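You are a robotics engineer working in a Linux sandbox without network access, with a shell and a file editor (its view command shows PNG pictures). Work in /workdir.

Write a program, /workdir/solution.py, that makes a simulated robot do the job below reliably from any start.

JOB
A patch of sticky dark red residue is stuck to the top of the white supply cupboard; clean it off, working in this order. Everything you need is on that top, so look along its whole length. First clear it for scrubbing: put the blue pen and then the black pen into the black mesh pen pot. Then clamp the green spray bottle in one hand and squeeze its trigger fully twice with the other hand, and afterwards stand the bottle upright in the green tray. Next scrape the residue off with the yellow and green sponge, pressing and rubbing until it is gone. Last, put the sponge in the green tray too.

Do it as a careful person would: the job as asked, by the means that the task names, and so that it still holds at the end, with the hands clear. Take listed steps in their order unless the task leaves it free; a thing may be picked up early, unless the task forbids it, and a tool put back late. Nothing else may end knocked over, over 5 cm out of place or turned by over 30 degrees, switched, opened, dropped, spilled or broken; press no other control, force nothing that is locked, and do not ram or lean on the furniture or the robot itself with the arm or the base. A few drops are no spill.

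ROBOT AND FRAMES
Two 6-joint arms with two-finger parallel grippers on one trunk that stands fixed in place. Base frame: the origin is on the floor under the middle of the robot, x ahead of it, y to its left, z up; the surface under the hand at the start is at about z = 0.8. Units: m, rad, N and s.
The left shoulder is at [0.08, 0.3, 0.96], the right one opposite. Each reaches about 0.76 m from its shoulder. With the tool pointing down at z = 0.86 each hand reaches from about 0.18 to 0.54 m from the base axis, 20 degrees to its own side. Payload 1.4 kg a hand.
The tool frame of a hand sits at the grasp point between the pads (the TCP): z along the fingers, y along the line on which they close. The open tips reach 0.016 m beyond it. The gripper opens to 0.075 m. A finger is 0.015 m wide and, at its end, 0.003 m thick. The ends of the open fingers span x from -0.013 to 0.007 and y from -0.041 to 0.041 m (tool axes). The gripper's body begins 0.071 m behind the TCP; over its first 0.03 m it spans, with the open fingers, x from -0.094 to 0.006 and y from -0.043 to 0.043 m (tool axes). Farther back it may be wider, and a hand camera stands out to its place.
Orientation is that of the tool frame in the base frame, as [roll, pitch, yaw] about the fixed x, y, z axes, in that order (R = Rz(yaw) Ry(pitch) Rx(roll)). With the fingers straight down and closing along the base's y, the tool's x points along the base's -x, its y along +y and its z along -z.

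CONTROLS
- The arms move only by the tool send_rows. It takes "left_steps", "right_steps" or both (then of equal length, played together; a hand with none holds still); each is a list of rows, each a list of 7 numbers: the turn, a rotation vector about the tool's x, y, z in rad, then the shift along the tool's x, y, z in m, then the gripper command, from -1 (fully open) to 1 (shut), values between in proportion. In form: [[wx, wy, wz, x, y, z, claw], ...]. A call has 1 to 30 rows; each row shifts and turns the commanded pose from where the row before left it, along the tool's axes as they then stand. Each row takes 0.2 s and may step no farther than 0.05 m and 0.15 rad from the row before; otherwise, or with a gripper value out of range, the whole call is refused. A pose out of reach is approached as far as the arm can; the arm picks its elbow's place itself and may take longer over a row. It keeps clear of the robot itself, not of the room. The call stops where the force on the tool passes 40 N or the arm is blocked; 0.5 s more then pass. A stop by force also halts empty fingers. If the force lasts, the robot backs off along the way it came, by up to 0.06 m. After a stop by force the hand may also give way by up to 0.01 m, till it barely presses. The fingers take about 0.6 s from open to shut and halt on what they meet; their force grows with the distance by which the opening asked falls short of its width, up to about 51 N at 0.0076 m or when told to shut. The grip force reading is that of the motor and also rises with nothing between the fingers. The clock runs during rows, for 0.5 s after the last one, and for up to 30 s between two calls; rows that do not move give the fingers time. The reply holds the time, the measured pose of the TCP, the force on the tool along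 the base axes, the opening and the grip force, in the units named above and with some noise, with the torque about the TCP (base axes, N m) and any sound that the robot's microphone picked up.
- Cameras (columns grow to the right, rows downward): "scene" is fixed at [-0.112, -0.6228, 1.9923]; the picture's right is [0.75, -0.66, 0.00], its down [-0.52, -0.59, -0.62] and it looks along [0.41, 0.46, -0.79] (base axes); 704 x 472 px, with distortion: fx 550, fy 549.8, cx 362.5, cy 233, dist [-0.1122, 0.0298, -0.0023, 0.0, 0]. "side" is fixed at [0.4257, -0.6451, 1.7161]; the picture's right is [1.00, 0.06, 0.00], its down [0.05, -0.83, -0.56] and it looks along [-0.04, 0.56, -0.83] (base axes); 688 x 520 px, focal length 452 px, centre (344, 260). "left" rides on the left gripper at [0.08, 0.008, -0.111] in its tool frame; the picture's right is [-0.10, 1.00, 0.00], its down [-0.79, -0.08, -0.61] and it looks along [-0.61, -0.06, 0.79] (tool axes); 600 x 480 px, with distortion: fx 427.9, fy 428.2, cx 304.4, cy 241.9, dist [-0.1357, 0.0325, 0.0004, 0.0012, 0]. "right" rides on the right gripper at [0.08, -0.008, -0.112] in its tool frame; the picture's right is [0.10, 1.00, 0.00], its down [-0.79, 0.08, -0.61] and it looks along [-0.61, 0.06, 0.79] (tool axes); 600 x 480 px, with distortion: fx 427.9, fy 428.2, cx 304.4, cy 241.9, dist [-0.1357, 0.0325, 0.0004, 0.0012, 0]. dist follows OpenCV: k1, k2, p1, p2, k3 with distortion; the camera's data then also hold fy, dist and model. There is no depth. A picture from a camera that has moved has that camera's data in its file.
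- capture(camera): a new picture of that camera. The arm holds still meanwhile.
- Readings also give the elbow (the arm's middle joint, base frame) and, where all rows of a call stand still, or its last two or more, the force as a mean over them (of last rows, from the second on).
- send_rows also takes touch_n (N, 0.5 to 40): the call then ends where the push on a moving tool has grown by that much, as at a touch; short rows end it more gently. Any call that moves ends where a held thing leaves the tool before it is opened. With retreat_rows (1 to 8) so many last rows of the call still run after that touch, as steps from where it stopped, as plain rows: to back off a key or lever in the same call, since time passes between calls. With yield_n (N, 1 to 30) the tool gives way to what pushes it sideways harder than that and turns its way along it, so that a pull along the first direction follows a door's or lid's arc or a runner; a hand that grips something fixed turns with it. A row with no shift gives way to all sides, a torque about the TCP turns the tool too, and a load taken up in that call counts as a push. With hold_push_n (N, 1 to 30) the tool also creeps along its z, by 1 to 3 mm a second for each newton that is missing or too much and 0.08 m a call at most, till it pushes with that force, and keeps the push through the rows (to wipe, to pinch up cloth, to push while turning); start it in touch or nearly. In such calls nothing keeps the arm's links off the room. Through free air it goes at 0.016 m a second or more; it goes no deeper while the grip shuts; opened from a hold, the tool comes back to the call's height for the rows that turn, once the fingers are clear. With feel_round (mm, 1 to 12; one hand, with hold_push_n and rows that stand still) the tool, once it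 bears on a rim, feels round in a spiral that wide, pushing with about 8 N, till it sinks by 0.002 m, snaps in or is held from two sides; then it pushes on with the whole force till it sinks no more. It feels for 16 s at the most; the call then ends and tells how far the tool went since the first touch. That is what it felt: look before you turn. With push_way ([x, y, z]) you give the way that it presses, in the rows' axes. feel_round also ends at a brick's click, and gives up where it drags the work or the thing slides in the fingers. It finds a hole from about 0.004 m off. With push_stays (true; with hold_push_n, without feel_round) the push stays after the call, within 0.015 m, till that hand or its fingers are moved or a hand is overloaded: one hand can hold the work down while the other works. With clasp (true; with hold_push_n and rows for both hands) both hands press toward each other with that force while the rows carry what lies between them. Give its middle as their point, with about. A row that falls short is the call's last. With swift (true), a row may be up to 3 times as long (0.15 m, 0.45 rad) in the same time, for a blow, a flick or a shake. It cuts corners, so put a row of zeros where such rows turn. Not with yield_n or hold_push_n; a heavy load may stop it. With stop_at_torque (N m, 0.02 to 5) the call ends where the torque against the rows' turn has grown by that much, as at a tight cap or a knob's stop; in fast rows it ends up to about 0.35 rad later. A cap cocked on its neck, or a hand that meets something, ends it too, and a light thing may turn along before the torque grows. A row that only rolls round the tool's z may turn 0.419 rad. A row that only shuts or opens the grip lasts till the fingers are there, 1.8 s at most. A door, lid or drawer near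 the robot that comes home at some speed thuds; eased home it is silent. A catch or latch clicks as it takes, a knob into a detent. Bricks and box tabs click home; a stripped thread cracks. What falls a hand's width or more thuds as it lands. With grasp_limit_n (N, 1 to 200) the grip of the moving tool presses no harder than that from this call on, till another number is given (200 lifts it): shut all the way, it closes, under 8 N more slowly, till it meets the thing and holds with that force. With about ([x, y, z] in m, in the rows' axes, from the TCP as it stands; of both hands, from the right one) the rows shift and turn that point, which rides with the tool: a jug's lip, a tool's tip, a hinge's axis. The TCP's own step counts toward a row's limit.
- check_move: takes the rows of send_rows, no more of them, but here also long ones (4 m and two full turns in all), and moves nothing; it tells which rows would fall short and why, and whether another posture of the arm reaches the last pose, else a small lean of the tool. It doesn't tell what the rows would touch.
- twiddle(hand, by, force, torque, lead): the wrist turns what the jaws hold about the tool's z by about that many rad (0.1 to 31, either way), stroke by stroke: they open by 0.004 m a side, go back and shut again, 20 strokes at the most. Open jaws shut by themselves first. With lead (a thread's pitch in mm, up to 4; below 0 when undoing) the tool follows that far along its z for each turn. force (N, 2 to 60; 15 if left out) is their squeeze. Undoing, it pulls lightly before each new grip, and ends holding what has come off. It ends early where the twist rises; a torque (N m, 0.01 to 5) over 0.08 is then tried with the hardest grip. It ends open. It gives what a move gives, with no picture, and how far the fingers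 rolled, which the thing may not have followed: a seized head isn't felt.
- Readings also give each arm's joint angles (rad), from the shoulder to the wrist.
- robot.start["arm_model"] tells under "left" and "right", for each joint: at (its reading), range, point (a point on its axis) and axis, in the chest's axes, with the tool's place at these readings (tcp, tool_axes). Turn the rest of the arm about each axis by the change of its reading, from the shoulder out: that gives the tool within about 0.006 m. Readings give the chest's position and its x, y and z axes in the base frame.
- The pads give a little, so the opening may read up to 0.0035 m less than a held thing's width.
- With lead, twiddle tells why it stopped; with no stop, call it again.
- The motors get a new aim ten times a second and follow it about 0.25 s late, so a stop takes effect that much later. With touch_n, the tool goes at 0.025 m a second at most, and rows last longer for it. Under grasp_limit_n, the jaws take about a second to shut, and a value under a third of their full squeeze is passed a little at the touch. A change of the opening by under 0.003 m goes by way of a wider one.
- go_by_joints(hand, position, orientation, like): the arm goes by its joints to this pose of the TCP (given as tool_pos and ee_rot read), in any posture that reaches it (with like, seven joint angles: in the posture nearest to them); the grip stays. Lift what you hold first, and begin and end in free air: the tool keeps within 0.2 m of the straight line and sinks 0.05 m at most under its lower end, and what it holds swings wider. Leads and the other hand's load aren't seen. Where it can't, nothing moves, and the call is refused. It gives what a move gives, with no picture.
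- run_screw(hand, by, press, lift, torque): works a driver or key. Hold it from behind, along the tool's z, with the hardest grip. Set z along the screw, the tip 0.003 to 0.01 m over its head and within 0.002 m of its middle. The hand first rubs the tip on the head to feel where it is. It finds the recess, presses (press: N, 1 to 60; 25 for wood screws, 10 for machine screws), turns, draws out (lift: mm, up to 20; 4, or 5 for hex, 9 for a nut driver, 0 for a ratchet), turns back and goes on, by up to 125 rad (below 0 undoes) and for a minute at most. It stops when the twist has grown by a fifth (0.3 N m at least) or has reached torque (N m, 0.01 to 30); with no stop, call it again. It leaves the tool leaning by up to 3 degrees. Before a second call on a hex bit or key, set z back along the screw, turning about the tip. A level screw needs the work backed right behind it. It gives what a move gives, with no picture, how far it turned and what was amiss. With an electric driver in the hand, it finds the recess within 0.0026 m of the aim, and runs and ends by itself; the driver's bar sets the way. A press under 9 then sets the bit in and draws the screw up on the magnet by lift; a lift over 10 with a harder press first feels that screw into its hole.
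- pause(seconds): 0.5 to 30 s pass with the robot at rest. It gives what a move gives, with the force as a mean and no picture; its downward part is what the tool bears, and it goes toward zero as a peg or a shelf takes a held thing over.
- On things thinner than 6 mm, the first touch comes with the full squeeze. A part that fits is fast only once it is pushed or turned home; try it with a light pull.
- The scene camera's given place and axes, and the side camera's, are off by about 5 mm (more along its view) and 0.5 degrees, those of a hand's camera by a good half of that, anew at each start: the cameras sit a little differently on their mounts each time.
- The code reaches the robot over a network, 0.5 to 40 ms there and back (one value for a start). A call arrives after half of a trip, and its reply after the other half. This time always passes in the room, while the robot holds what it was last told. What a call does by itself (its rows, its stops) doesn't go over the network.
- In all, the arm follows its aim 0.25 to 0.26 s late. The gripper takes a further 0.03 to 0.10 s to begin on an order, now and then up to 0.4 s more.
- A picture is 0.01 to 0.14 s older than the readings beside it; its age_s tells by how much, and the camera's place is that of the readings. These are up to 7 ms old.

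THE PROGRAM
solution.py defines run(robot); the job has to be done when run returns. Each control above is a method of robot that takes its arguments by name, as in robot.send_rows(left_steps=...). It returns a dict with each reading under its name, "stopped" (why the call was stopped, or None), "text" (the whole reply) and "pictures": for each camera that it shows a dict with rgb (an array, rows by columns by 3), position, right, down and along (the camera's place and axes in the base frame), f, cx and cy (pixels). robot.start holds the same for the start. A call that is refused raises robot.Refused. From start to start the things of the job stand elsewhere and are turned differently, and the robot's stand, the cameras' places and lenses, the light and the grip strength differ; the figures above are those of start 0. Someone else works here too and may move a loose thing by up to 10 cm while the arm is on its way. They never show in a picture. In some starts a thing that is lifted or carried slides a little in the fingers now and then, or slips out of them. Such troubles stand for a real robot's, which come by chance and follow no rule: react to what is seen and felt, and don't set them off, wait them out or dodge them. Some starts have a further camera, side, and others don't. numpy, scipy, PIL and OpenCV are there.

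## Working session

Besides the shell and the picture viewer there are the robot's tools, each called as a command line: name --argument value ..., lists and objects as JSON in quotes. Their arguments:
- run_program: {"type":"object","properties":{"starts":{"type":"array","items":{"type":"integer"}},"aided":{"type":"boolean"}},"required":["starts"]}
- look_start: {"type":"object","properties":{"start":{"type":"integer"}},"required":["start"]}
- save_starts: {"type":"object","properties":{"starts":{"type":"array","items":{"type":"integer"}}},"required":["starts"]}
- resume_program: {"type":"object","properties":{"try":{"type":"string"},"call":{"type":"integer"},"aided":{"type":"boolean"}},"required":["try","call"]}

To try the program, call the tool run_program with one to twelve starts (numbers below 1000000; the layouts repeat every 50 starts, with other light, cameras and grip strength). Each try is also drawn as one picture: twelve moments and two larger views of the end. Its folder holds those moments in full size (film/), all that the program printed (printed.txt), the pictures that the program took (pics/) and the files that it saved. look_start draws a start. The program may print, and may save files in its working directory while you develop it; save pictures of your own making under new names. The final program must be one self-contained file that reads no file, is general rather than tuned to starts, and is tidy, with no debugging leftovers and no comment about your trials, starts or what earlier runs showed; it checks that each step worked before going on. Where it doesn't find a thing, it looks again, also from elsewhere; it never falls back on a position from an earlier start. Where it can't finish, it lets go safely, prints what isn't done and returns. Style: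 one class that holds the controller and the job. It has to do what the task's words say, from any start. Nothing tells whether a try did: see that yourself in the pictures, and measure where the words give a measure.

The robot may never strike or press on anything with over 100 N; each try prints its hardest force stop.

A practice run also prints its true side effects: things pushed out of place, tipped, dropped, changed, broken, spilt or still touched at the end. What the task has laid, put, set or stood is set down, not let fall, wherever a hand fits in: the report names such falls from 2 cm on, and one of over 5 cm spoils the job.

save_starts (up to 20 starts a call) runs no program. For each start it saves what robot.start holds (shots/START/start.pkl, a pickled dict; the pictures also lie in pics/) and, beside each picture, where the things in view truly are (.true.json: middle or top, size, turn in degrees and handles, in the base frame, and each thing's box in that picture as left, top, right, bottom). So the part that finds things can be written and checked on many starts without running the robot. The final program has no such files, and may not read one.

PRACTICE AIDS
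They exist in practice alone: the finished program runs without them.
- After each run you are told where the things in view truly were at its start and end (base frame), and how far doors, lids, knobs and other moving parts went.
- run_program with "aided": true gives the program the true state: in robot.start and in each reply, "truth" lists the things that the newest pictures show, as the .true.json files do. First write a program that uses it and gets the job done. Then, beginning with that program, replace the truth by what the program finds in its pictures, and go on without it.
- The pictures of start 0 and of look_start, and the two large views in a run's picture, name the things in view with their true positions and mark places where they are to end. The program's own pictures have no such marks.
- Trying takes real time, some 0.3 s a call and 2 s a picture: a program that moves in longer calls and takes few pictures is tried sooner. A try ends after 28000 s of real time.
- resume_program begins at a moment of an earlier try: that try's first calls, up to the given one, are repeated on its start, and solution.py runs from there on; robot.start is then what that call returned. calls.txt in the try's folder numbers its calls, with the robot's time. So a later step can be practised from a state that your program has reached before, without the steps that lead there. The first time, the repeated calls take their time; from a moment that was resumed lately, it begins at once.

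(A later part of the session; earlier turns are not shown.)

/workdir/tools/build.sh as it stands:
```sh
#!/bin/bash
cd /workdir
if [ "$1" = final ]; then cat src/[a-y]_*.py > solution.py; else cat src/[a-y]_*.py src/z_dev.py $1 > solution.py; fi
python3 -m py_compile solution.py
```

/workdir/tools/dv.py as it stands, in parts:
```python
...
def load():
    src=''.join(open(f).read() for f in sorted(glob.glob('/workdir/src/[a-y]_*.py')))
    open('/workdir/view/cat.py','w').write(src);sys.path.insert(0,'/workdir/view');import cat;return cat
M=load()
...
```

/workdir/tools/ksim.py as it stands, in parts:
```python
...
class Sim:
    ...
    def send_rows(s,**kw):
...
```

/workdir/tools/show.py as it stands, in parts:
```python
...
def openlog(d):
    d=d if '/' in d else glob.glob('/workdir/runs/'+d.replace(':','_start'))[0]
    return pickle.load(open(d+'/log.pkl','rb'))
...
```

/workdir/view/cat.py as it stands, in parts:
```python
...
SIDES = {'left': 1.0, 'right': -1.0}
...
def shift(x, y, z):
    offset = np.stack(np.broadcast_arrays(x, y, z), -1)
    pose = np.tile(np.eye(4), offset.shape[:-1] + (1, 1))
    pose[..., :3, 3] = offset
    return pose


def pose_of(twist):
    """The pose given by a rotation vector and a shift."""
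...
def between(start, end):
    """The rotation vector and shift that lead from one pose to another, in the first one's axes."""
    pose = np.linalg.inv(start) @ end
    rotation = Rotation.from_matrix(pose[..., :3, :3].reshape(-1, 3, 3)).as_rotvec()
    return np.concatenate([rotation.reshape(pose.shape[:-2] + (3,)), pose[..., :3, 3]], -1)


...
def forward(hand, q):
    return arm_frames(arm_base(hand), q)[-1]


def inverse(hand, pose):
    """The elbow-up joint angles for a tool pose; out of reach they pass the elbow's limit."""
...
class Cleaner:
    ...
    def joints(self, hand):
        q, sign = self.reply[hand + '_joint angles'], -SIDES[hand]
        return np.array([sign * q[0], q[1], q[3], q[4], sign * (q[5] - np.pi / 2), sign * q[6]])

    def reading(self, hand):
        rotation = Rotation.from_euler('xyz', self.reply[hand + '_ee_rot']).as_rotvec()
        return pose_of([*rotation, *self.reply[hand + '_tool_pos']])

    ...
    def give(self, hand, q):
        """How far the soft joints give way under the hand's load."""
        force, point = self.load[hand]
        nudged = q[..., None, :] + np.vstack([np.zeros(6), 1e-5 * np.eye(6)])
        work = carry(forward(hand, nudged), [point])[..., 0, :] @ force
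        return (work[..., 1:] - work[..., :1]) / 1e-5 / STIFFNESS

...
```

```bash
cd /workdir; export OMP_NUM_THREADS=1; cat > /tmp/t24.py <<'E'
import sys;sys.path.insert(0,'/workdir/tools')
from show import *
from scipy.spatial.transform import Rotation as R
def rd(rep,h): return M.pose_of([*R.from_euler('xyz',rep[h+'_ee_rot']).as_rotvec(),*rep[h+'_tool_pos']])
def jq(rep,h):
    q,s=rep[h+'_joint angles'],-M.SIDES[h];return np.array([s*q[0],q[1],q[3],q[4],s*(q[5]-np.pi/2),s*q[6]])
for d in sorted(glob.glob('runs/019_*')+glob.glob('runs/021_*')):
    L=pickle.load(open(d+'/log.pkl','rb'));k=0
    for i,(n,kw,rep,note) in enumerate(L):
        if n=='send_rows' and note['fn'][2:6]==['glide','bring','stand_bottle','stow_bottle'] and not k:
            k=1
            for j in (max(j for j in range(i) if L[j][0]=='send_rows'),i):
                n,kw,rep,note=L[j]
                h=next(k[:-6] for k in kw if k.endswith('_steps'));C=C0=note['snap']['command'][h]
                for r in kw[h+'_steps']: C=C@M.pose_of(r[:6])
                e=(C-rd(rep,h))[:3,3];a=np.linalg.norm(M.between(C,rd(rep,h))[:3]);T=M.forward(h,note['snap']['target'][h])
                print(d[5:] if j<i else '','e%.0f a%.3f'%(1e3*np.linalg.norm(e),a),(jq(rep,h)-M.inverse(h,C))[1:5],'miss %3.0f'%(1e3*(rd(rep,h)-T)[2,3]),'pitch %.2f'%np.arcsin(-T[2,2]) if j<i else '',(rep['stopped'] or '')[:7],end=' | ' if j<i else '\n')
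E
python3 /tmp/t24.py
```

```text
019_start10 e51 a0.155 [ 0.023  0.041  0.09  -0.001] miss   4 pitch 0.47  |  e63 a0.188 [0.053 0.013 0.123 0.005] miss   3  
019_start11 e51 a0.151 [ 0.026  0.039  0.088 -0.005] miss   8 pitch 0.43  |  e68 a0.198 [ 0.064  0.005  0.13  -0.   ] miss   4  
019_start12 e52 a0.157 [0.036 0.02  0.102 0.002] miss   7 pitch 0.48  |  e70 a0.200 [0.068 0.003 0.128 0.011] miss   2  
019_start13 e63 a0.172 [ 0.026  0.055  0.091 -0.002] miss   8 pitch 0.32  |  e80 a0.213 [0.063 0.022 0.128 0.003] miss   4  
019_start14 e53 a0.155 [0.015 0.063 0.078 0.01 ] miss   3 pitch 0.52  |  e62 a0.183 [0.049 0.027 0.106 0.003] miss   2  
019_start15 e51 a0.153 [0.022 0.044 0.088 0.002] miss   5 pitch 0.53  |  e64 a0.191 [0.06  0.006 0.126 0.   ] miss   4  
019_start16 e54 a0.164 [ 0.029  0.035  0.1   -0.   ] miss   6 pitch 0.51  |  e69 a0.194 [0.056 0.024 0.112 0.002] miss   4  
019_start17 e53 a0.161 [ 0.025  0.037  0.097 -0.013] miss   8 pitch 0.48  |  e69 a0.190 [ 0.053  0.03   0.106 -0.002] miss   5  
019_start4 e54 a0.164 [ 0.025  0.043  0.095 -0.008] miss   7 pitch 0.44  |  e60 a0.179 [ 0.042  0.023  0.114 -0.003] miss   5  
019_start5 e49 a0.151 [ 0.027  0.037  0.089 -0.003] miss   3 pitch 0.55  |  e56 a0.173 [0.044 0.017 0.111 0.015] miss   3  
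019_start6 e52 a0.158 [0.031 0.033 0.093 0.013] miss   4 pitch 0.55  |  e68 a0.195 [0.062 0.016 0.119 0.004] miss   0  
019_start9 e59 a0.169 [0.025 0.044 0.1   0.009] miss   8 pitch 0.35  |  e80 a0.211 [ 0.064  0.022  0.125 -0.001] miss   3  
021_start18 e52 a0.153 [ 0.026  0.041  0.088 -0.006] miss   6 pitch 0.48  |  e87 a0.260 [ 0.069  0.02   0.172 -0.003] miss -15  stopped
021_start19 e61 a0.171 [ 0.017  0.063  0.092 -0.004] miss  12 pitch 0.32  |  e59 a0.173 [ 0.024  0.036  0.113 -0.004] miss  16  
021_start20 e51 a0.155 [0.021 0.046 0.088 0.002] miss   3 pitch 0.55  |  e64 a0.189 [0.052 0.021 0.116 0.001] miss   1  
021_start21 e55 a0.159 [0.019 0.053 0.086 0.013] miss   9 pitch 0.39  |  e93 a0.266 [ 0.073  0.025  0.167 -0.001] miss -14  stopped
021_start22 e50 a0.156 [0.023 0.037 0.094 0.014] miss   6 pitch 0.53  |  e66 a0.195 [0.064 0.004 0.126 0.012] miss   3  
021_start23 e52 a0.153 [ 0.027  0.039  0.086 -0.011] miss   5 pitch 0.42  |  e67 a0.192 [ 0.055  0.019  0.117 -0.009] miss   3  
021_start24 e54 a0.159 [0.016 0.059 0.082 0.006] miss   5 pitch 0.51  |  e66 a0.193 [0.051 0.023 0.119 0.002] miss   6  
021_start25 e51 a0.159 [0.029 0.031 0.097 0.004] miss   4 pitch 0.53  |  e65 a0.193 [0.063 0.002 0.128 0.004] miss   3  
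021_start26 e52 a0.160 [0.025 0.036 0.097 0.011] miss   5 pitch 0.49  |  e67 a0.196 [ 0.059  0.014  0.123 -0.002] miss   3  
021_start27 e50 a0.157 [ 0.018  0.047  0.092 -0.01 ] miss   4 pitch 0.52  |  e64 a0.197 [ 0.057  0.007  0.132 -0.005] miss   2  
021_start28 e52 a0.154 [0.021 0.049 0.083 0.015] miss   6 pitch 0.49  |  e58 a0.178 [0.043 0.019 0.115 0.008] miss   6  
021_start29 e54 a0.157 [ 0.021  0.054  0.082 -0.009] miss   6 pitch 0.46  |  e69 a0.200 [ 0.057  0.018  0.124 -0.007] miss   4  
```

```bash
cd /workdir; export OMP_NUM_THREADS=1; cat > /tmp/x_b.py <<'E'
def _main(c):
    h = 'left'; r = c.robot
    def st(tag):
        e = (c.command[h] - c.reading(h))[:3, 3]
        print(tag, 't%.1f' % c.reply['time'], 'z %.4f' % c.reading(h)[2, 3], 'e', np.round(1e3 * e), '%.0f' % (1e3 * np.linalg.norm(e)), 'a %.3f' % np.linalg.norm(between(c.command[h], c.reading(h))[:3]),
              np.round(c.joints(h) - inverse(h, c.command[h]), 3)[1:4], 'F', c.reply[h + '_ft_force'][2], c.reply[h + '_torque'][1], (c.reply['stopped'] or '')[:18])
    def raw(poses, tag):
        line = np.array([c.command[h], *poses])
        c.reply = r.send_rows(left_steps=[[*map(float, s), 1.0] for s in between(line[:-1], line[1:])]); c.command[h] = line[-1]; st(tag)
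        if c.reply['stopped']: c.command[h] = c.reading(h)
    st('start')
    # raise first, so that nothing is touched
    for k in range(3):
        q = inverse(h, c.command[h]); raw([shift(0, 0, 0.012 * (i + 1)) @ c.command[h] for i in range(2)], 'up')
    for k in range(10):
        raw([shift(0, 0, -0.005) @ c.command[h]], 'down')
        if c.reply['stopped']: break
    # wind the shoulder up in small steps
    for k in range(14):
        if c.reply['stopped']: break
        q = inverse(h, c.command[h]) + (0, -0.006, 0.006, 0, 0, 0); raw([forward(h, q)], 'wind')
    raw([c.command[h]] * 3, 'zero')
    for k in range(8):
        raw([shift(0, 0, 0.01) @ c.command[h]], 'up')
RESUME = ('021_start21', 105)
E
tools/build.sh /tmp/x_b.py
```

```text
(no output)
```

resume_program --try "021_start21" --call 105 --aided true

```text
start 21: the program ran to its end; ended at 231 s after 36 calls; force stops 0; side effects: spray is still touched; picture: runs/022_start21/film.png
truly, at the start (base frame, m): pen middle [0.519, 0.281, 0.805], turned -178.0 degrees; pen pot middle [0.687, 0.256, 0.849], turned -105.0 degrees; pen middle [0.451, 0.198, 0.805], turned -159.0 degrees; small spray bottle middle [0.467, 0.039, 0.912], turned 94.0 degrees; small spray bottle trigger middle [0.468, 0.008, 0.98], turned to -0.0 degrees (shut 0.0, open 20.0); returns tray top [0.62, -0.01, 0.803], turned 0.0 degrees; sponge middle [0.392, -0.299, 0.816]; returns tray middle [0.62, -0.01, 0.825], turned 180.0 degrees; whiteboard wiper middle [0.62, -0.35, 0.814], turned -180.0 degrees; packed tray middle [0.476, 0.55, 0.755], turned -90.0 degrees; right supply cupboard door middle [0.325, -0.249, 0.541], turned to 0.0 degrees (shut 0.0, open 108.0); left supply cupboard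 door middle [0.325, 0.149, 0.541], turned to 0.0 degrees (shut 0.0, open 108.0)
truly, at the end (base frame, m): pen middle [0.691, 0.235, 0.872], turned 85.0 degrees; pen pot middle [0.687, 0.256, 0.849], turned -105.0 degrees; pen middle [0.689, 0.252, 0.862], turned 131.0 degrees; small spray bottle middle [0.584, 0.071, 0.969], turned 164.0 degrees; small spray bottle trigger middle [0.633, 0.052, 1.021], turned to -0.0 degrees (shut 0.0, open 20.0); returns tray top [0.644, -0.015, 0.803], turned 1.0 degrees; sponge middle [0.392, -0.299, 0.816]; returns tray middle [0.644, -0.015, 0.825], turned -179.0 degrees
truly, parts that move: small spray bottle trigger turns from 0 (shut) to 20 (open) degrees: -0 at the start, -0 to -0 on the way, -0 at the end; right supply cupboard door turns from 0 (shut) to 108 (open) degrees: 0 at the start, 0 to 0 on the way, 0 at the end; left supply cupboard door turns from 0 (shut) to 108 (open) degrees: 0 at the start, 0 to 0 on the way, 0 at the end
144.] 145 a 0.320 [-0.032  0.416 -0.068] F 2.6 -0.07 
down t210.4 z 1.0801 e [  2.   4. 140.] 140 a 0.308 [ 0.006  0.33  -0.032] F 0.4 0.0 
down t211.2 z 1.0799 e [  3.   5. 135.] 135 a 0.294 [ 0.022  0.287 -0.019] F 3.3 0.04 
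down t211.9 z 1.0801 e [  3.   3. 130.] 130 a 0.283 [ 0.025  0.266 -0.011] F 1.2 0.08 
down t212.7 z 1.0797 e [  3.   3. 125.] 125 a 0.269 [ 0.034  0.24  -0.007] F -0.2 0.03 
down t213.4 z 1.0793 e [  3.   3. 121.] 121 a 0.259 [ 0.038  0.223 -0.005] F 1.9 0.02 
wind t214.2 z 1.0797 e [  2.   4. 121.] 121 a 0.256 [ 0.039  0.225 -0.01 ] F 0.7 0.04 
wind t215.0 z 1.0800 e [  1.   4. 122.] 122 a 0.255 [ 0.041  0.223 -0.013] F 1.0 0.02 
wind t215.7 z 1.0801 e [  0.   4. 122.] 123 a 0.254 [ 0.047  0.217 -0.013] F 2.2 -0.04 
wind t216.5 z 1.0800 e [ -1.   5. 123.] 124 a 0.255 [ 0.053  0.211 -0.012] F 0.0 -0.12 
wind t217.2 z 1.0799 e [ -1.   5. 124.] 124 a 0.258 [ 0.056  0.21  -0.012] F 0.2 -0.11 
wind t218.0 z 1.0802 e [ -1.   5. 125.] 125 a 0.257 [ 0.055  0.213 -0.013] F -0.4 -0.16 
wind t218.7 z 1.0801 e [ -0.   6. 126.] 126 a 0.259 [ 0.056  0.214 -0.013] F 0.9 -0.11 
wind t219.5 z 1.0802 e [ -0.   6. 126.] 127 a 0.263 [ 0.056  0.216 -0.013] F -3.6 -0.2 
wind t220.2 z 1.0801 e [ -1.   5. 127.] 127 a 0.263 [ 0.059  0.214 -0.012] F -1.8 -0.13 
wind t221.0 z 1.0806 e [ -2.   6. 128.] 128 a 0.264 [ 0.061  0.21  -0.012] F 0.5 -0.31 
wind t221.7 z 1.0809 e [ -1.   5. 128.] 128 a 0.266 [ 0.06   0.212 -0.01 ] F -2.4 -0.2 
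wind t222.5 z 1.0811 e [ -1.   5. 129.] 129 a 0.269 [ 0.065  0.206 -0.005] F -1.5 -0.2 
wind t223.3 z 1.0815 e [ -1.   5. 129.] 129 a 0.274 [0.067 0.2   0.002] F -0.6 -0.29 
wind t224.0 z 1.0821 e [ -2.   5. 129.] 129 a 0.276 [0.07  0.198 0.006] F -3.8 -0.21 
zero t225.2 z 1.0817 e [ -2.   5. 130.] 130 a 0.276 [0.07  0.198 0.006] F -2.0 -0.33 
up t225.9 z 1.0877 e [  4.   2. 134.] 134 a 0.301 [0.033 0.255 0.01 ] F -11.6 -0.29 
up t226.7 z 1.1072 e [  4.   3. 124.] 124 a 0.285 [ 0.003  0.285 -0.008] F -10.8 -0.28 
up t227.4 z 1.1130 e [  1.   5. 128.] 128 a 0.294 [-0.029  0.365 -0.047] F -11.1 -0.27 
up t228.2 z 1.1217 e [ -1.   6. 130.] 130 a 0.298 [-0.074  0.463 -0.096] F -13.9 -0.29 
up t228.9 z 1.1421 e [ -4.   8. 119.] 120 a 0.269 [ 0.012  0.264 -0.01 ] F -10.9 -0.29 
up t229.7 z 1.1329 e [ -7.   9. 138.] 139 a 0.301 [0.111 0.113 0.073] F -10.2 -0.4 
up t230.4 z 1.1032 e [ -5.   8. 178.] 178 a 0.381 [0.139 0.158 0.08 ] F -20.2 -0.23 
up t231.2 z 1.0965 e [ -5.   8. 195.] 195 a 0.399 [0.172 0.134 0.091] F -17.3 -0.14 
cpu 2
```

```bash
cd /workdir; head -14 runs/022_start21/printed.txt; python3 - <<'E'
import sys;sys.path.insert(0,'/workdir/tools')
from show import *
L=openlog('022:21')
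for i in (1,2,3,4,5,30,36): print(i,[l for l in L[i][2]['text'].split('\n') if not l.startswith(('left_','right_','chest','time'))])
E
```

```text
start t202.7 z 1.0350 e [ 46.  15. 143.] 151 a 0.436 [0.048 0.161 0.213] F -7.8 0.58 
up t203.9 z 1.0566 e [ 36.  15. 145.] 151 a 0.431 [0.05  0.176 0.196] F -8.3 0.69 
up t204.9 z 1.0824 e [ 27.  16. 144.] 147 a 0.408 [-0.037  0.362  0.078] F -12.0 0.43 
up t205.8 z 1.1267 e [ -2.   7. 123.] 124 a 0.268 [0.084 0.123 0.056] F -8.5 -0.37 
down t206.6 z 1.0976 e [ -9.  10. 147.] 148 a 0.306 [ 0.065  0.249 -0.012] F 1.2 -0.24 
down t207.3 z 1.0950 e [ -3.   7. 145.] 145 a 0.320 [ 0.016  0.324 -0.024] F 1.6 -0.03 
down t208.1 z 1.0913 e [ -0.   6. 144.] 144 a 0.318 [-0.04   0.434 -0.077] F 4.0 0.1 
down t208.9 z 1.0819 e [  0.   4. 148.] 148 a 0.327 [-0.07   0.509 -0.114] F 2.4 -0.08 
down t209.7 z 1.0806 e [  2.   5. 144.] 145 a 0.320 [-0.032  0.416 -0.068] F 2.6 -0.07 
down t210.4 z 1.0801 e [  2.   4. 140.] 140 a 0.308 [ 0.006  0.33  -0.032] F 0.4 0.0 
down t211.2 z 1.0799 e [  3.   5. 135.] 135 a 0.294 [ 0.022  0.287 -0.019] F 3.3 0.04 
down t211.9 z 1.0801 e [  3.   3. 130.] 130 a 0.283 [ 0.025  0.266 -0.011] F 1.2 0.08 
down t212.7 z 1.0797 e [  3.   3. 125.] 125 a 0.269 [ 0.034  0.24  -0.007] F -0.2 0.03 
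down t213.4 z 1.0793 e [  3.   3. 121.] 121 a 0.259 [ 0.038  0.223 -0.005] F 1.9 0.02 
1 ["left joints allow a turn about the tool's z of: [2.094, -1.92]", 'stops so far: 1']
2 ["left joints allow a turn about the tool's z of: [2.094, -1.92]", 'stops so far: 1']
3 ['left hand out of reach, approached as far as the arm can: row 2 (row 2: the arm is stretched; short by 0.01 m and 0.0 rad)', "left joints allow a turn about the tool's z of: [0.524, -0.349]", 'stops so far: 1']
4 ["left joints allow a turn about the tool's z of: [2.094, -1.92]", 'stops so far: 1']
5 ["left joints allow a turn about the tool's z of: [2.094, -1.92]", 'stops so far: 1']
30 ["left joints allow a turn about the tool's z of: [2.094, -1.92]", 'stops so far: 1']
36 ['left hand out of reach, approached as far as the arm can: row 1 (row 1: the arm is stretched; short by 0.009 m and 0.0 rad)', "left joints allow a turn about the tool's z of: [0.524, -0.349]", 'stops so far: 1']
```

```bash
cd /workdir; sed -n 74,108p runs/022_start21/calls.txt | tr '\n' ';'; echo; sed -n 74,108p runs/021_start21/calls.txt | tr '\n' ';'; echo; ls runs/022_start21; export OMP_NUM_THREADS=1; python3 - <<'E'
import sys;sys.path.insert(0,'/workdir/tools')
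from show import *
L=openlog('021:21')
for i in (77,78,79,80,81,82,83,84,85,104,105,108,111,115,116,122,128,134,140):
    n,kw,rep,note=L[i]
    if n!='send_rows' or 'left_steps' not in kw: continue
    r=np.array(kw['left_steps'])
    print(i,note['fn'][2:5],'mm',np.round(1e3*np.linalg.norm(r[:,3:6],axis=1)),'mrad',np.round(1e3*np.linalg.norm(r[:,:3],axis=1)),rep['left_tool_pos'],rep['left_ft_force'],(rep['stopped'] or '')[:10])
E
```

```text
74 152.0 s send_rows;75 152.0 s capture;76 154.3 s send_rows;77 154.4 s capture;78 156.3 s send_rows;79 158.1 s send_rows;80 158.2 s capture;81 160.2 s send_rows;82 162.5 s send_rows;83 162.6 s capture;84 169.1 s send_rows;85 170.2 s send_rows;86 170.3 s capture;87 175.4 s send_rows;88 175.5 s capture;89 177.5 s send_rows;90 177.5 s capture;91 179.1 s send_rows;92 180.3 s send_rows;93 181.8 s send_rows;94 181.9 s capture;95 183.9 s send_rows;96 185.4 s send_rows;97 187.0 s send_rows;98 188.5 s send_rows;99 190.3 s send_rows;100 195.1 s send_rows;101 195.1 s capture;102 195.5 s capture;103 196.3 s capture;104 199.0 s send_rows;105 202.7 s send_rows;106 203.9 s send_rows;107 204.9 s send_rows;108 205.8 s send_rows;
74 154.1 s send_rows;75 154.2 s capture;76 156.5 s send_rows;77 156.5 s capture;78 158.5 s send_rows;79 160.2 s send_rows;80 160.3 s capture;81 162.3 s send_rows;82 164.7 s send_rows;83 164.7 s capture;84 170.7 s send_rows;85 171.9 s send_rows;86 171.9 s capture;87 177.1 s send_rows;88 177.1 s capture;89 179.2 s send_rows;90 179.2 s capture;91 180.8 s send_rows;92 181.9 s send_rows;93 183.5 s send_rows;94 183.5 s capture;95 185.4 s send_rows;96 186.7 s send_rows;97 188.1 s send_rows;98 189.6 s send_rows;99 191.4 s send_rows;100 196.1 s send_rows;101 196.2 s capture;102 196.6 s capture;103 197.4 s capture;104 200.1 s send_rows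;105 203.8 s send_rows;106 203.9 s capture;107 204.6 s capture;108 207.9 s send_rows;
calls.txt
film
film.png
log.pkl
notes.txt
printed.txt
solution.py
78 ['glide', 'reach_for', 'lift_bottle'] mm [2. 3. 1.] mrad [4. 5. 2.] [0.4578, 0.0745, 1.0423] [-4.3, 1.3, -0.6] 
79 ['glide', 'reach_for', 'lift_bottle'] mm [5. 6. 8. 8. 5. 2.] mrad [9. 3. 1. 2. 1. 0.] [0.4584, 0.0461, 1.0301] [0.5, 0.8, 1.8] 
81 ['lift_bottle', 'take_bottle', 'squeeze'] mm [0. 0. 0.] mrad [0. 0. 0.] [0.4589, 0.0465, 1.0287] [0.7, 0.0, 0.8] 
82 ['glide', 'bring', 'lift_bottle'] mm [ 4.  8. 10. 11. 11. 12. 12.  7.  2.] mrad [14. 29. 36. 36. 34. 21. 15.  6.  2.] [0.4621, 0.0456, 1.059] [-0.3, 0.5, -7.2] 
84 ['glide', 'bring', 'squeeze'] mm [1. 1. 0. 2. 2. 2. 2. 3. 2. 2. 2. 2. 2. 2. 2. 2. 1. 1. 1. 1. 1. 3. 1.] mrad [10. 20. 30. 37. 41. 46. 51. 53. 53. 53. 53. 53. 53. 53. 53. 53. 53. 53. 52. 52. 52. 32. 10.] [0.4393, 0.041, 1.0686] [2.5, -0.5, -4.5] 
85 ['settle', 'squeeze', 'attempt'] mm [1. 1. 0.] mrad [ 7. 10.  3.] [0.4354, 0.0432, 1.0617] [1.8, -1.3, -7.8] 
104 ['glide', 'bring', 'stow_bottle'] mm [ 6. 11. 13.  8.  7.  3.] mrad [ 0.  1.  4. 15.  1.  0.] [0.4357, 0.0407, 1.1188] [-4.8, 3.9, -10.6] 
105 ['glide', 'bring', 'stow_bottle'] mm [ 7. 13. 17. 16. 16. 15. 14. 13. 12. 11. 10. 10.  9.  8.  5.  2.] mrad [14. 23. 25. 28. 23. 21. 20. 18. 17. 16. 15. 14. 13. 12.  7.  2.] [0.6123, 0.0454, 1.1236] [-8.3, 4.5, -9.4] 
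108 ['glide', 'bring', 'stand_bottle'] mm [ 3.  6.  4.  8.  9.  9. 10.  6.  2.] mrad [14. 28.  7.  2.  2.  2.  2.  1.  0.] [0.6122, 0.0479, 1.0467] [-2.2, 1.2, -1.6] stopped in
111 ['glide', 'back_off', 'recover'] mm [ 9. 17. 22. 22. 18.  7.  9.  3.] mrad [23. 45. 56. 56. 23. 17.  0.  0.] [0.6163, 0.0476, 1.1074] [-4.2, 0.8, -8.7] 
115 ['glide', 'bring', 'stow_bottle'] mm [4. 8. 9. 8. 5. 2.] mrad [ 5. 10. 11. 10.  6.  2.] [0.6234, 0.0427, 1.1493] [-8.0, 4.6, -11.6] 
116 ['glide', 'bring', 'stow_bottle'] mm [4. 8. 6. 4. 3. 1.] mrad [18. 35. 44. 44. 27.  9.] [0.6247, 0.0573, 1.1044] [1.1, -1.0, -1.1] stopped in
122 ['glide', 'bring', 'stow_bottle'] mm [ 6. 12. 16. 16. 16. 14. 11.  7.  2.] mrad [19. 38. 47. 47. 47. 42. 27. 18.  6.] [0.6124, 0.0613, 1.112] [0.1, 0.9, -4.5] stopped in
128 ['glide', 'bring', 'stow_bottle'] mm [ 7. 14. 18. 18. 18.  3.  1.  1.] mrad [21. 41. 51. 51. 51. 17. 10.  2.] [0.609, 0.0631, 1.1209] [1.2, -0.4, -3.2] stopped in
134 ['glide', 'bring', 'stow_bottle'] mm [ 7. 14. 18. 18. 10.  3.] mrad [21. 41. 51. 51. 27. 10.] [0.6098, 0.0645, 1.1049] [0.3, -0.3, -1.6] stopped in
140 ['glide', 'bring', 'stow_bottle'] mm [ 7. 13. 17. 17. 17. 12. 10.  3.] mrad [19. 39. 48. 48. 48. 44. 19.  6.] [0.6023, 0.0671, 1.1158] [0.6, 0.2, -2.6] stopped in
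```

```bash
cd /workdir; export OMP_NUM_THREADS=1; cat > /tmp/x_b.py <<'E'
def _main(c):
    h = 'left'; r = c.robot
    def st(tag):
        e = (c.command[h] - c.reading(h))[:3, 3]
        return ' '.join(map(str, (tag, 'z %.4f' % c.reading(h)[2, 3], 'e', np.round(1e3 * e), '%.0f' % (1e3 * np.linalg.norm(e)), 'a %.3f' % np.linalg.norm(between(c.command[h], c.reading(h))[:3]),
              np.round(c.joints(h) - inverse(h, c.command[h]), 3)[1:4], 'F', c.reply[h + '_ft_force'][2], (c.reply['stopped'] or '')[:45])))
    def raw(poses, tag):
        line = np.array([c.command[h], *poses])
        c.reply = r.send_rows(left_steps=[[*map(float, s), 1.0] for s in between(line[:-1], line[1:])]); c.command[h] = line[-1]; out = st(tag)
        if c.reply['stopped']: c.command[h] = c.reading(h)
        return out
    print(c.reply['text'][-60:], st('start'))
    def series(tag, f, n):
        outs = []; home = c.command[h]
        for k in range(n):
            outs.append(raw([f(c.command[h])], tag))
            if c.reply['stopped']: break
        print('\n'.join(outs[-3:]))
        print(raw([c.command[h]] * 2, 'zero'))
        print(raw(c.command[h] @ pose_of(np.linspace(0, 1, 7)[1:, None] * between(c.command[h], home)), 'home'))
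    series('down', lambda p: shift(0, 0, -0.005) @ p, 26)
    series('wrist', lambda p: forward(h, inverse(h, p) + (0, 0, 0, 0.012, 0, 0)), 26)
    g = c.give(h, c.joints(h)) if np.any(c.load[h][0]) else None
    c.load[h] = (0, 0, -1.0), np.array([0, 0, 0.0])
    series('push', lambda p: forward(h, inverse(h, p) + 0.5 * c.give(h, c.joints(h))), 30)
RESUME = ('021_start21', 81)
E
tools/build.sh /tmp/x_b.py
```

```text
(no output)
```

resume_program --try "021_start21" --call 81 --aided true

```text
start 21: the program ran to its end; ended at 231 s after 88 calls; force stops 0; side effects: spray is still touched; picture: runs/023_start21/film.png
truly, at the start (base frame, m): pen middle [0.519, 0.281, 0.805], turned -178.0 degrees; pen pot middle [0.687, 0.256, 0.849], turned -105.0 degrees; pen middle [0.451, 0.198, 0.805], turned -159.0 degrees; small spray bottle middle [0.467, 0.039, 0.912], turned 94.0 degrees; small spray bottle trigger middle [0.468, 0.008, 0.98], turned to -0.0 degrees (shut 0.0, open 20.0); returns tray top [0.62, -0.01, 0.803], turned 0.0 degrees; sponge middle [0.392, -0.299, 0.816]; returns tray middle [0.62, -0.01, 0.825], turned 180.0 degrees; whiteboard wiper middle [0.62, -0.35, 0.814], turned -180.0 degrees; packed tray middle [0.476, 0.55, 0.755], turned -90.0 degrees; right supply cupboard door middle [0.325, -0.249, 0.541], turned to 0.0 degrees (shut 0.0, open 108.0); left supply cupboard door middle [0.325, 0.149, 0.541], turned to 0.0 degrees (shut 0.0, open 108.0)
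truly, at the end (base frame, m): pen middle [0.691, 0.235, 0.872], turned 85.0 degrees; pen pot middle [0.687, 0.256, 0.849], turned -105.0 degrees; pen middle [0.689, 0.252, 0.862], turned 131.0 degrees; small spray bottle middle [0.445, 0.059, 0.915], turned 93.0 degrees; small spray bottle trigger middle [0.451, 0.014, 0.974], turned to -0.0 degrees (shut 0.0, open 20.0); returns tray top [0.622, -0.011, 0.803], turned 0.0 degrees; sponge middle [0.392, -0.299, 0.816]; returns tray middle [0.622, -0.011, 0.825], turned 180.0 degrees
truly, parts that move: small spray bottle trigger turns from 0 (shut) to 20 (open) degrees: -0 at the start, -0 to -0 on the way, -0 at the end; right supply cupboard door turns from 0 (shut) to 108 (open) degrees: 0 at the start, 0 to 0 on the way, 0 at the end; left supply cupboard door turns from 0 (shut) to 108 (open) degrees: 0 at the start, 0 to 0 on the way, 0 at the end
st axes: [[1.0, 0.0, 0.0], [0.0, 1.0, 0.0], [0.0, 0.0, 1.0]] start z 1.0288 e [ 0. -1. -6.] 6 a 0.018 [-0.014  0.002 -0.002] F 1.6 
down z 1.0179 e [   2.   25. -115.] 118 a 0.320 [-0.137 -0.07  -0.101] F 24.0 
down z 1.0145 e [   2.   25. -117.] 119 a 0.320 [-0.14  -0.072 -0.094] F 24.8 
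down z 1.0132 e [   3.   26. -120.] 123 a 0.323 [-0.147 -0.077 -0.087] F 26.1 
zero z 1.0132 e [   3.   26. -120.] 123 a 0.323 [-0.147 -0.077 -0.087] F 25.6 
home z 1.0299 e [ 3.  6. -7.] 9 a 0.055 [-0.012  0.016 -0.037] F 0.1 
wrist z 1.0244 e [-16.  10. -25.] 31 a 0.165 [-0.025 -0.014 -0.101] F 3.0 
wrist z 1.0227 e [-12.   9. -24.] 28 a 0.143 [-0.026 -0.017 -0.073] F 2.4 
wrist z 1.0228 e [-14.  10. -24.] 30 a 0.151 [-0.026 -0.017 -0.085] F 4.8 
zero z 1.0228 e [-14.  10. -24.] 30 a 0.151 [-0.026 -0.017 -0.085] F 4.5 
home z 1.0283 e [12.  0. -5.] 13 a 0.054 [-0.019  0.     0.045] F 3.0 
push z 1.0235 e [-10.  25. -77.] 81 a 0.266 [-0.09  -0.051 -0.098] F 16.1 
push z 1.0231 e [-12.  25. -79.] 84 a 0.275 [-0.093 -0.053 -0.103] F 15.8 
push z 1.0226 e [-13.  26. -81.] 86 a 0.284 [-0.095 -0.055 -0.105] F 15.8 
zero z 1.0226 e [-13.  26. -81.] 86 a 0.285 [-0.095 -0.055 -0.106] F 15.9 
home z 1.0281 e [12.  1. -5.] 13 a 0.051 [-0.019  0.003  0.04 ] F -1.8 
cpu 2
```

```bash
cd /workdir; ls; ls src tools; wc -l src/*.py
```

```text
__pycache__
pics
runs
shots
solution.py
src
start0
tools
view
src:
a_head.py
b_see.py
c_move.py
d_job.py
z_dev.py

tools:
base.py
build.sh
coll.py
dv.py
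ed.py
evalu.py
exp1.py
exp2.py
exp3.py
exp4.py
exp5.py
fit2.py
fit3.py
fitcam.py
kin.py
ksim.py
mont.py
rect.py
replay.py
show.py
showlog.py
x_all.py
x_bottle.py
x_pens.py
x_sponge.py
x_survey.py
  424 src/a_head.py
  333 src/b_see.py
  241 src/c_move.py
  582 src/d_job.py
   46 src/z_dev.py
 1626 total
```

```bash
cd /workdir; cat src/c_move.py
```

```text
    # ------------------------------------------------------------ planning

    def aim(self, hand, pose):
        """The motor angles at which the tool truly is at this pose."""
        q = inverse(hand, pose)
        for _ in range(3):
            q = inverse(hand, pose @ np.linalg.inv(self.frames(hand, q)[-1]) @ forward(hand, q))
        return q

    def obstacles(self, ignore=()):
        """The wall, the robot's trunk and the things not held, as blocks."""
        floor, wall = np.eye(4), self.wall() if 'tray' in self.places else 0.68
        blocks = [block(floor, [(wall, -2, 0), (2, 2, 3)]),
                  block(floor, [(-0.1, -0.45, 0), (0.18, 0.45, 0.89)]),
                  block(floor, [(-0.075, -0.035, 0), (-0.005, 0.035, 1.5)], True),
                  block(floor, [(-0.12, -0.13, 1.47), (0.1, 0.13, 1.8)])]
        blocks += [block(arm_base(hand), [(-0.045, -0.045, -0.1), (0.045, 0.045, 0.04)], True) for hand in SIDES]
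        for name in {'bottle', 'tray', 'pot'} - self.places.keys():
            height = max(corners[:, 2].max() for _, corners in THINGS[name].cover)
            blocks.append(block(floor, [(0.25, -0.45, 0), (1, 0.4, TOP + height)]))
        for name, pose, parts in self.solids((*ignore, *self.holder)):
            if name == 'tray':
                blocks += [block(pose, wall * (side, side, 1)) for wall in TRAY_WALLS for side in (-1, 1)]
            else:
                blocks += [block(pose, corners, name in ('pot', 'tuft', 'bottle') and len(corners) > 8)
                           for _, corners in parts]
        return blocks

    def tool_spheres(self, hand):
        """Spheres round the hand and what it holds."""
        spheres = hand_spheres(self.opening[hand] or self.reply[hand + '_opening'])
        for name in (name for name in self.holder if self.holder[name] == hand):
            balls = np.array(BULK[name.split()[-1]])
            spheres = np.vstack([spheres, np.c_[carry(self.in_hand(name), balls[:, :3]), balls[:, 3]]])
        return spheres

    def gauge(self, hand, ignore=(), tool=None):
        """A function of joint angles: the least gap between the arm and anything else, negative out of reach."""
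        blocks, other = self.obstacles(ignore), OTHER[hand]
        tool = self.tool_spheres(hand) if tool is None else tool
        others = [] if 'arm' in ignore else [self.spheres(other, self.joints(other), self.tool_spheres(other))]

        def clearance(q):
            centres, radii = self.spheres(hand, q, tool)
            heights = (centres[..., 2] - radii - TOP)[..., :BEFORE_FINGERS if 'top' in ignore else None]
            least = np.minimum(heights.min(-1), (gaps(centres[..., 2:, :], blocks) - radii[2:]).min(-1))
            pairs = [(centres[..., 14:, :], radii[14:], centres[..., :9, :], radii[:9] - 0.02)]
            for near, near_radii, far, far_radii in pairs + [(centres, radii, *arm) for arm in others]:
                squares = ((near ** 2).sum(-1)[..., :, None] + (far ** 2).sum(-1)[..., None, :]
                           - 2 * near @ np.swapaxes(far, -1, -2))
                least = np.minimum(least, ((np.sqrt(np.abs(squares)) - far_radii).min(-1) - near_radii).min(-1))
            return np.where(slack(q) > 0.03, least, -1)

        return clearance

    def rate(self, hand, poses, ignore=(), tool=None):
        """A cost for each tool pose: high near the joints' limits or an obstacle, infinite beyond them."""
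        q = self.aim(hand, poses)
        cost, able = np.full(len(q), np.inf), slack(q) > 0.05
        if able.any():
            room = self.gauge(hand, ignore, tool)(q[able])
            cost[able] = np.where(room > 0.003, 2 * ramp(room, 0.025, 0) + ramp(slack(q[able]), 0.3, 0.05), np.inf)
        return cost

    def route(self, hand, goal):
        """Corners of a path through the joints that keeps clear of everything, or None."""
        ends, clearance = np.array([self.target[hand], goal]), self.gauge(hand)
        room = clearance(ends) - 0.003
        tips = forward(hand, ends)[:, :3, 3]

        def free(start, end):
            q = np.linspace(start, end, 3 + int(np.abs(end - start).max() / 0.04))
            away = np.linalg.norm(forward(hand, q)[:, None, :3, 3] - tips, axis=-1)
            away = np.maximum(away, 0.1 * np.abs(q[:, None] - ends).max(-1))
            return (clearance(q) > np.minimum((room + 0.25 * away).min(1), 0.035)).all()

        if free(*ends):
            return [goal]
        vias = ends[0] + self.rng.uniform(-0.1, 1.1, (1500, 6)) * (goal - ends[0])
        vias += self.rng.uniform(0, 1, (1500, 1)) * self.rng.normal((0, -0.5, -0.1, -0.2, 0, 0), 0.5, (1500, 6))
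        vias = vias[clearance(vias) > 0.04]
        lengths = np.linalg.norm((vias[:, None] - ends) * (1.5, 1.5, 1.5, 1, 0.7, 0.5), axis=-1).sum(1)
        outward, inward = [], []
        for via in vias[np.argsort(lengths)][(len(vias) * np.linspace(0, 0.95, 150) ** 2).astype(int)[:len(vias)]]:
            leaves, arrives = free(ends[0], via), free(via, goal)
            if leaves and arrives:
                return [via, goal]
            outward += [via] * bool(leaves)
            inward += [via] * bool(arrives)
        return next(([first, second, goal] for first in outward[:25] for second in inward[:25]
                     if free(first, second)), None)

    def viewpoint(self, hand, points, distance):
        """Joint angles from which the hand's camera shows these points well, from a new side."""
        count, rng = 15000, self.rng
        ray = turn(2, rng.uniform(-np.pi, np.pi, count)) @ turn(1, np.pi - rng.uniform(0, 0.9, count))
        eyes = (shift(*points.mean(0)) @ ray @ turn(2, rng.uniform(-np.pi, np.pi, count))
                @ shift(0, 0, -distance * rng.uniform(0.8, 1.4, count)) @ turn(0, -rng.uniform(0.1, 0.4, count)))
        q = self.aim(hand, eyes @ np.linalg.inv(self.mount[hand]))
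        eyes, q = eyes[slack(q) > 0.1], q[slack(q) > 0.1]
        free = self.gauge(hand)(q) > 0.04
        eyes, q = eyes[free], q[free]
        if not len(q):
            return None
        x, y, z = np.moveaxis(carry(np.linalg.inv(eyes), points), -1, 0)
        below = np.where(np.abs(x / z) < 0.2, 0.15, np.abs(x / z) * 0.6 - 0.2)
        shown = (np.abs(x / z) < 0.62) & (y / z > -0.48) & (y / z < below - 0.1)
        rays = points + np.linspace(0.2, 0.8, 7)[:, None, None, None] * (eyes[:, None, :3, 3] - points)
        screens = [block(self.tool(OTHER[hand]), [(-0.09, -0.05, -0.25), (0.03, 0.05, 0.02)])]
        screens += [block(self.pose(name), np.vstack([part[1] for part in THINGS[name].cover]))
                    for name in ('bottle', 'tray', 'pot') if name in self.places]
        shown &= gaps(rays, [screen for screen in screens if gaps(points.mean(0)[None], [screen])[0] > 0]).min(0) > 0
        score = shown.mean(1) - 0.2 * z.mean(1) / distance - 0.03 * np.linalg.norm(q - self.target[hand], axis=1)
        for used in self.viewpoints[-4:]:
            score -= 0.3 * np.exp(-np.linalg.norm(eyes[:, :3, 3] - used, axis=1) / 0.1)
        self.viewpoints.append(eyes[score.argmax(), :3, 3])
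        return q[score.argmax()]

    # ------------------------------------------------------------ moving

    def give(self, hand, q):
        """How far the soft joints give way under the hand's load."""
        force, point = self.load[hand]
        nudged = q[..., None, :] + np.vstack([np.zeros(6), 1e-5 * np.eye(6)])
        work = carry(forward(hand, nudged), [point])[..., 0, :] @ force
        return (work[..., 1:] - work[..., :1]) / 1e-5 / STIFFNESS

    def send(self, hand, poses, **options):
        """Command these tool poses, one a row; why the arm did not get to the last one, or None."""
        claw = 1 - 2 * self.opening[hand] / FULL_OPENING
        for first in range(0, len(poses), 30):
            line = np.array([self.command[hand], *poses[first:first + 30]])
            rows = [[*map(float, step), float(claw)] for step in between(line[:-1], line[1:])]
            self.reply = self.robot.send_rows(**{hand + '_steps': rows}, **options)
            self.command[hand] = line[-1]
            stopped, short = self.reply['stopped'], 'out of reach' in self.reply['text']
            if stopped or short:
                self.command[hand], self.target[hand] = self.reading(hand), self.joints(hand)
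                self.trim[hand] = np.zeros(6)
            if short and not stopped:  # the robot's own aim is then unknown, so it is given a new one
                self.reply = self.robot.go_by_joints(hand=hand, position=self.reply[hand + '_tool_pos'],
                                                     orientation=self.reply[hand + '_ee_rot'],
                                                     like=self.reply[hand + '_joint angles'])
            self.check_grips()
            if stopped or short:
                return stopped or 'out of reach'
        return None

    def check_grips(self):
        """Notice a thing that has slipped out of the fingers."""
        for name, hand in list(self.holder.items()):
            if self.reply[hand + '_opening'] < 0.004:
                below = carry(self.pose(name), rod(-0.07, 0.07, 0)) - self.pose('pot')[:3, 3]
                if 'pen' in name and np.linalg.norm(below[below[:, 2].argmin(), :2]) < 0.045:
                    self.forget_grip(name, self.pose(name), LEANING)
                    self.potted.append(name)
                else:
                    self.forget_grip(name, self.at_rest(name), ANYWHERE)
                raise RuntimeError(f'the {name} slipped out of the fingers')

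    def forget_grip(self, name, pose, spread):
        self.load[self.holder.pop(name)] = NO_LOAD
        self.assume(name, pose, spread)

    def follow(self, hand, path, pace=1.0):
        """Run along closely spaced joint angles, making up for load and friction."""
        ways = []
        for step in np.diff(np.vstack([self.target[hand], path]), axis=0):
            self.drift[hand] = np.clip(self.drift[hand] + step / 0.002, -1, 1)
            ways.append(self.drift[hand])
        give = self.give(hand, path)
        q = path + give + self.trim[hand] + np.array(ways) * (FRICTION + 0.15 * np.abs(give))
        q = np.vstack([inverse(hand, self.command[hand]), np.clip(q, LOWEST + 0.005, HIGHEST - 0.005)])
        poses = forward(hand, q)
        steps = between(poses[:-1], poses[1:])
        effort = np.max([np.linalg.norm(steps[:, :3], axis=1) / 0.135, np.linalg.norm(steps[:, 3:], axis=1) / 0.045,
                         np.abs(np.diff(q, axis=0)).max(1) / 0.16], 0) / pace
        clock = np.concatenate([[0], np.cumsum(effort + 1e-9)])
        ticks = np.arange(int(clock[-1]) + 3)
        speeds = np.minimum(np.minimum(ticks + 1, ticks[::-1] + 0.5) / 2.5, 1)
        times = np.cumsum(speeds) * clock[-1] / speeds.sum()
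        self.target[hand] = path[-1]
        trouble = self.send(hand, forward(hand, np.transpose([np.interp(times, clock, joint) for joint in q.T])))
        require(not trouble, f'the {hand} arm did not arrive: {trouble}')

    def travel(self, hand, goal, pace=1.0, corners=None):
        """Go to these joint angles round all obstacles."""
        corners = corners or self.route(hand, goal) or self.route(hand, goal)
        require(corners, f'no free way for the {hand} arm')
        self.trim[hand] = np.zeros(6)
        for corner in corners:
            self.follow(hand, np.linspace(self.target[hand], corner, 60)[1:], pace)

    def straight(self, hand, pose, start=None):
        """Joint angles along the straight way of the tool to a pose."""
        start = self.frames(hand, self.target[hand])[-1] if start is None else start
        return self.aim(hand, start @ pose_of(np.linspace(0, 1, 25)[1:, None] * between(start, pose)))

    def glide(self, hand, pose, pace=0.5):
        """Move the tool straight to a pose."""
        path = self.straight(hand, pose)
        require(slack(path).min() > -0.01, f"out of the {hand} arm's reach")
        self.follow(hand, path, pace)

    def miss(self, hand):
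        """How far the tool is from where it should be, in its own axes."""
        return between(forward(hand, self.joints(hand)), forward(hand, self.target[hand]))

    def settle(self, hand, tolerance=0.003, tries=3):
        """In free air, correct the command until the tool is where it should be."""
        for _ in range(tries):
            if np.linalg.norm(self.miss(hand) * (0.1, 0.1, 0.1, 1, 1, 1)) < tolerance:
                break
            error = np.clip(self.target[hand] - self.joints(hand), -0.05, 0.05)
            error[np.abs(error) < 0.1 * FRICTION + 0.001] = 0
            self.trim[hand] += error * np.where(error * self.drift[hand] < 0, 0.2, 0.7)
            self.drift[hand] = np.where(error == 0, self.drift[hand], np.sign(error))
            self.follow(hand, self.target[hand][None])

    def grip(self, hand, opening, **options):
        """Set the fingers; how far they are open then."""
        self.opening[hand] = opening
        self.send(hand, [self.command[hand]] * 3, **options)
        return self.reply[hand + '_opening']

    def park(self, hand):
        goal = PARKED * (SIDES[hand], 1, 1, 1, 1, 1)
        if self.empty(hand) and not np.allclose(self.target[hand], goal):
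            self.travel(hand, goal)

    def inspect(self, hand, points, distance, wanted=()):
        """Take the hand's camera to where it shows these points, and look."""
        self.park(OTHER[hand])
        self.opening[hand] = FULL_OPENING
        for _ in range(3):
            goal = self.viewpoint(hand, points, distance)
            corners = goal is not None and self.route(hand, goal)
            if corners:
                self.travel(hand, goal, corners=corners)
                break
        return self.look(hand, wanted)
```

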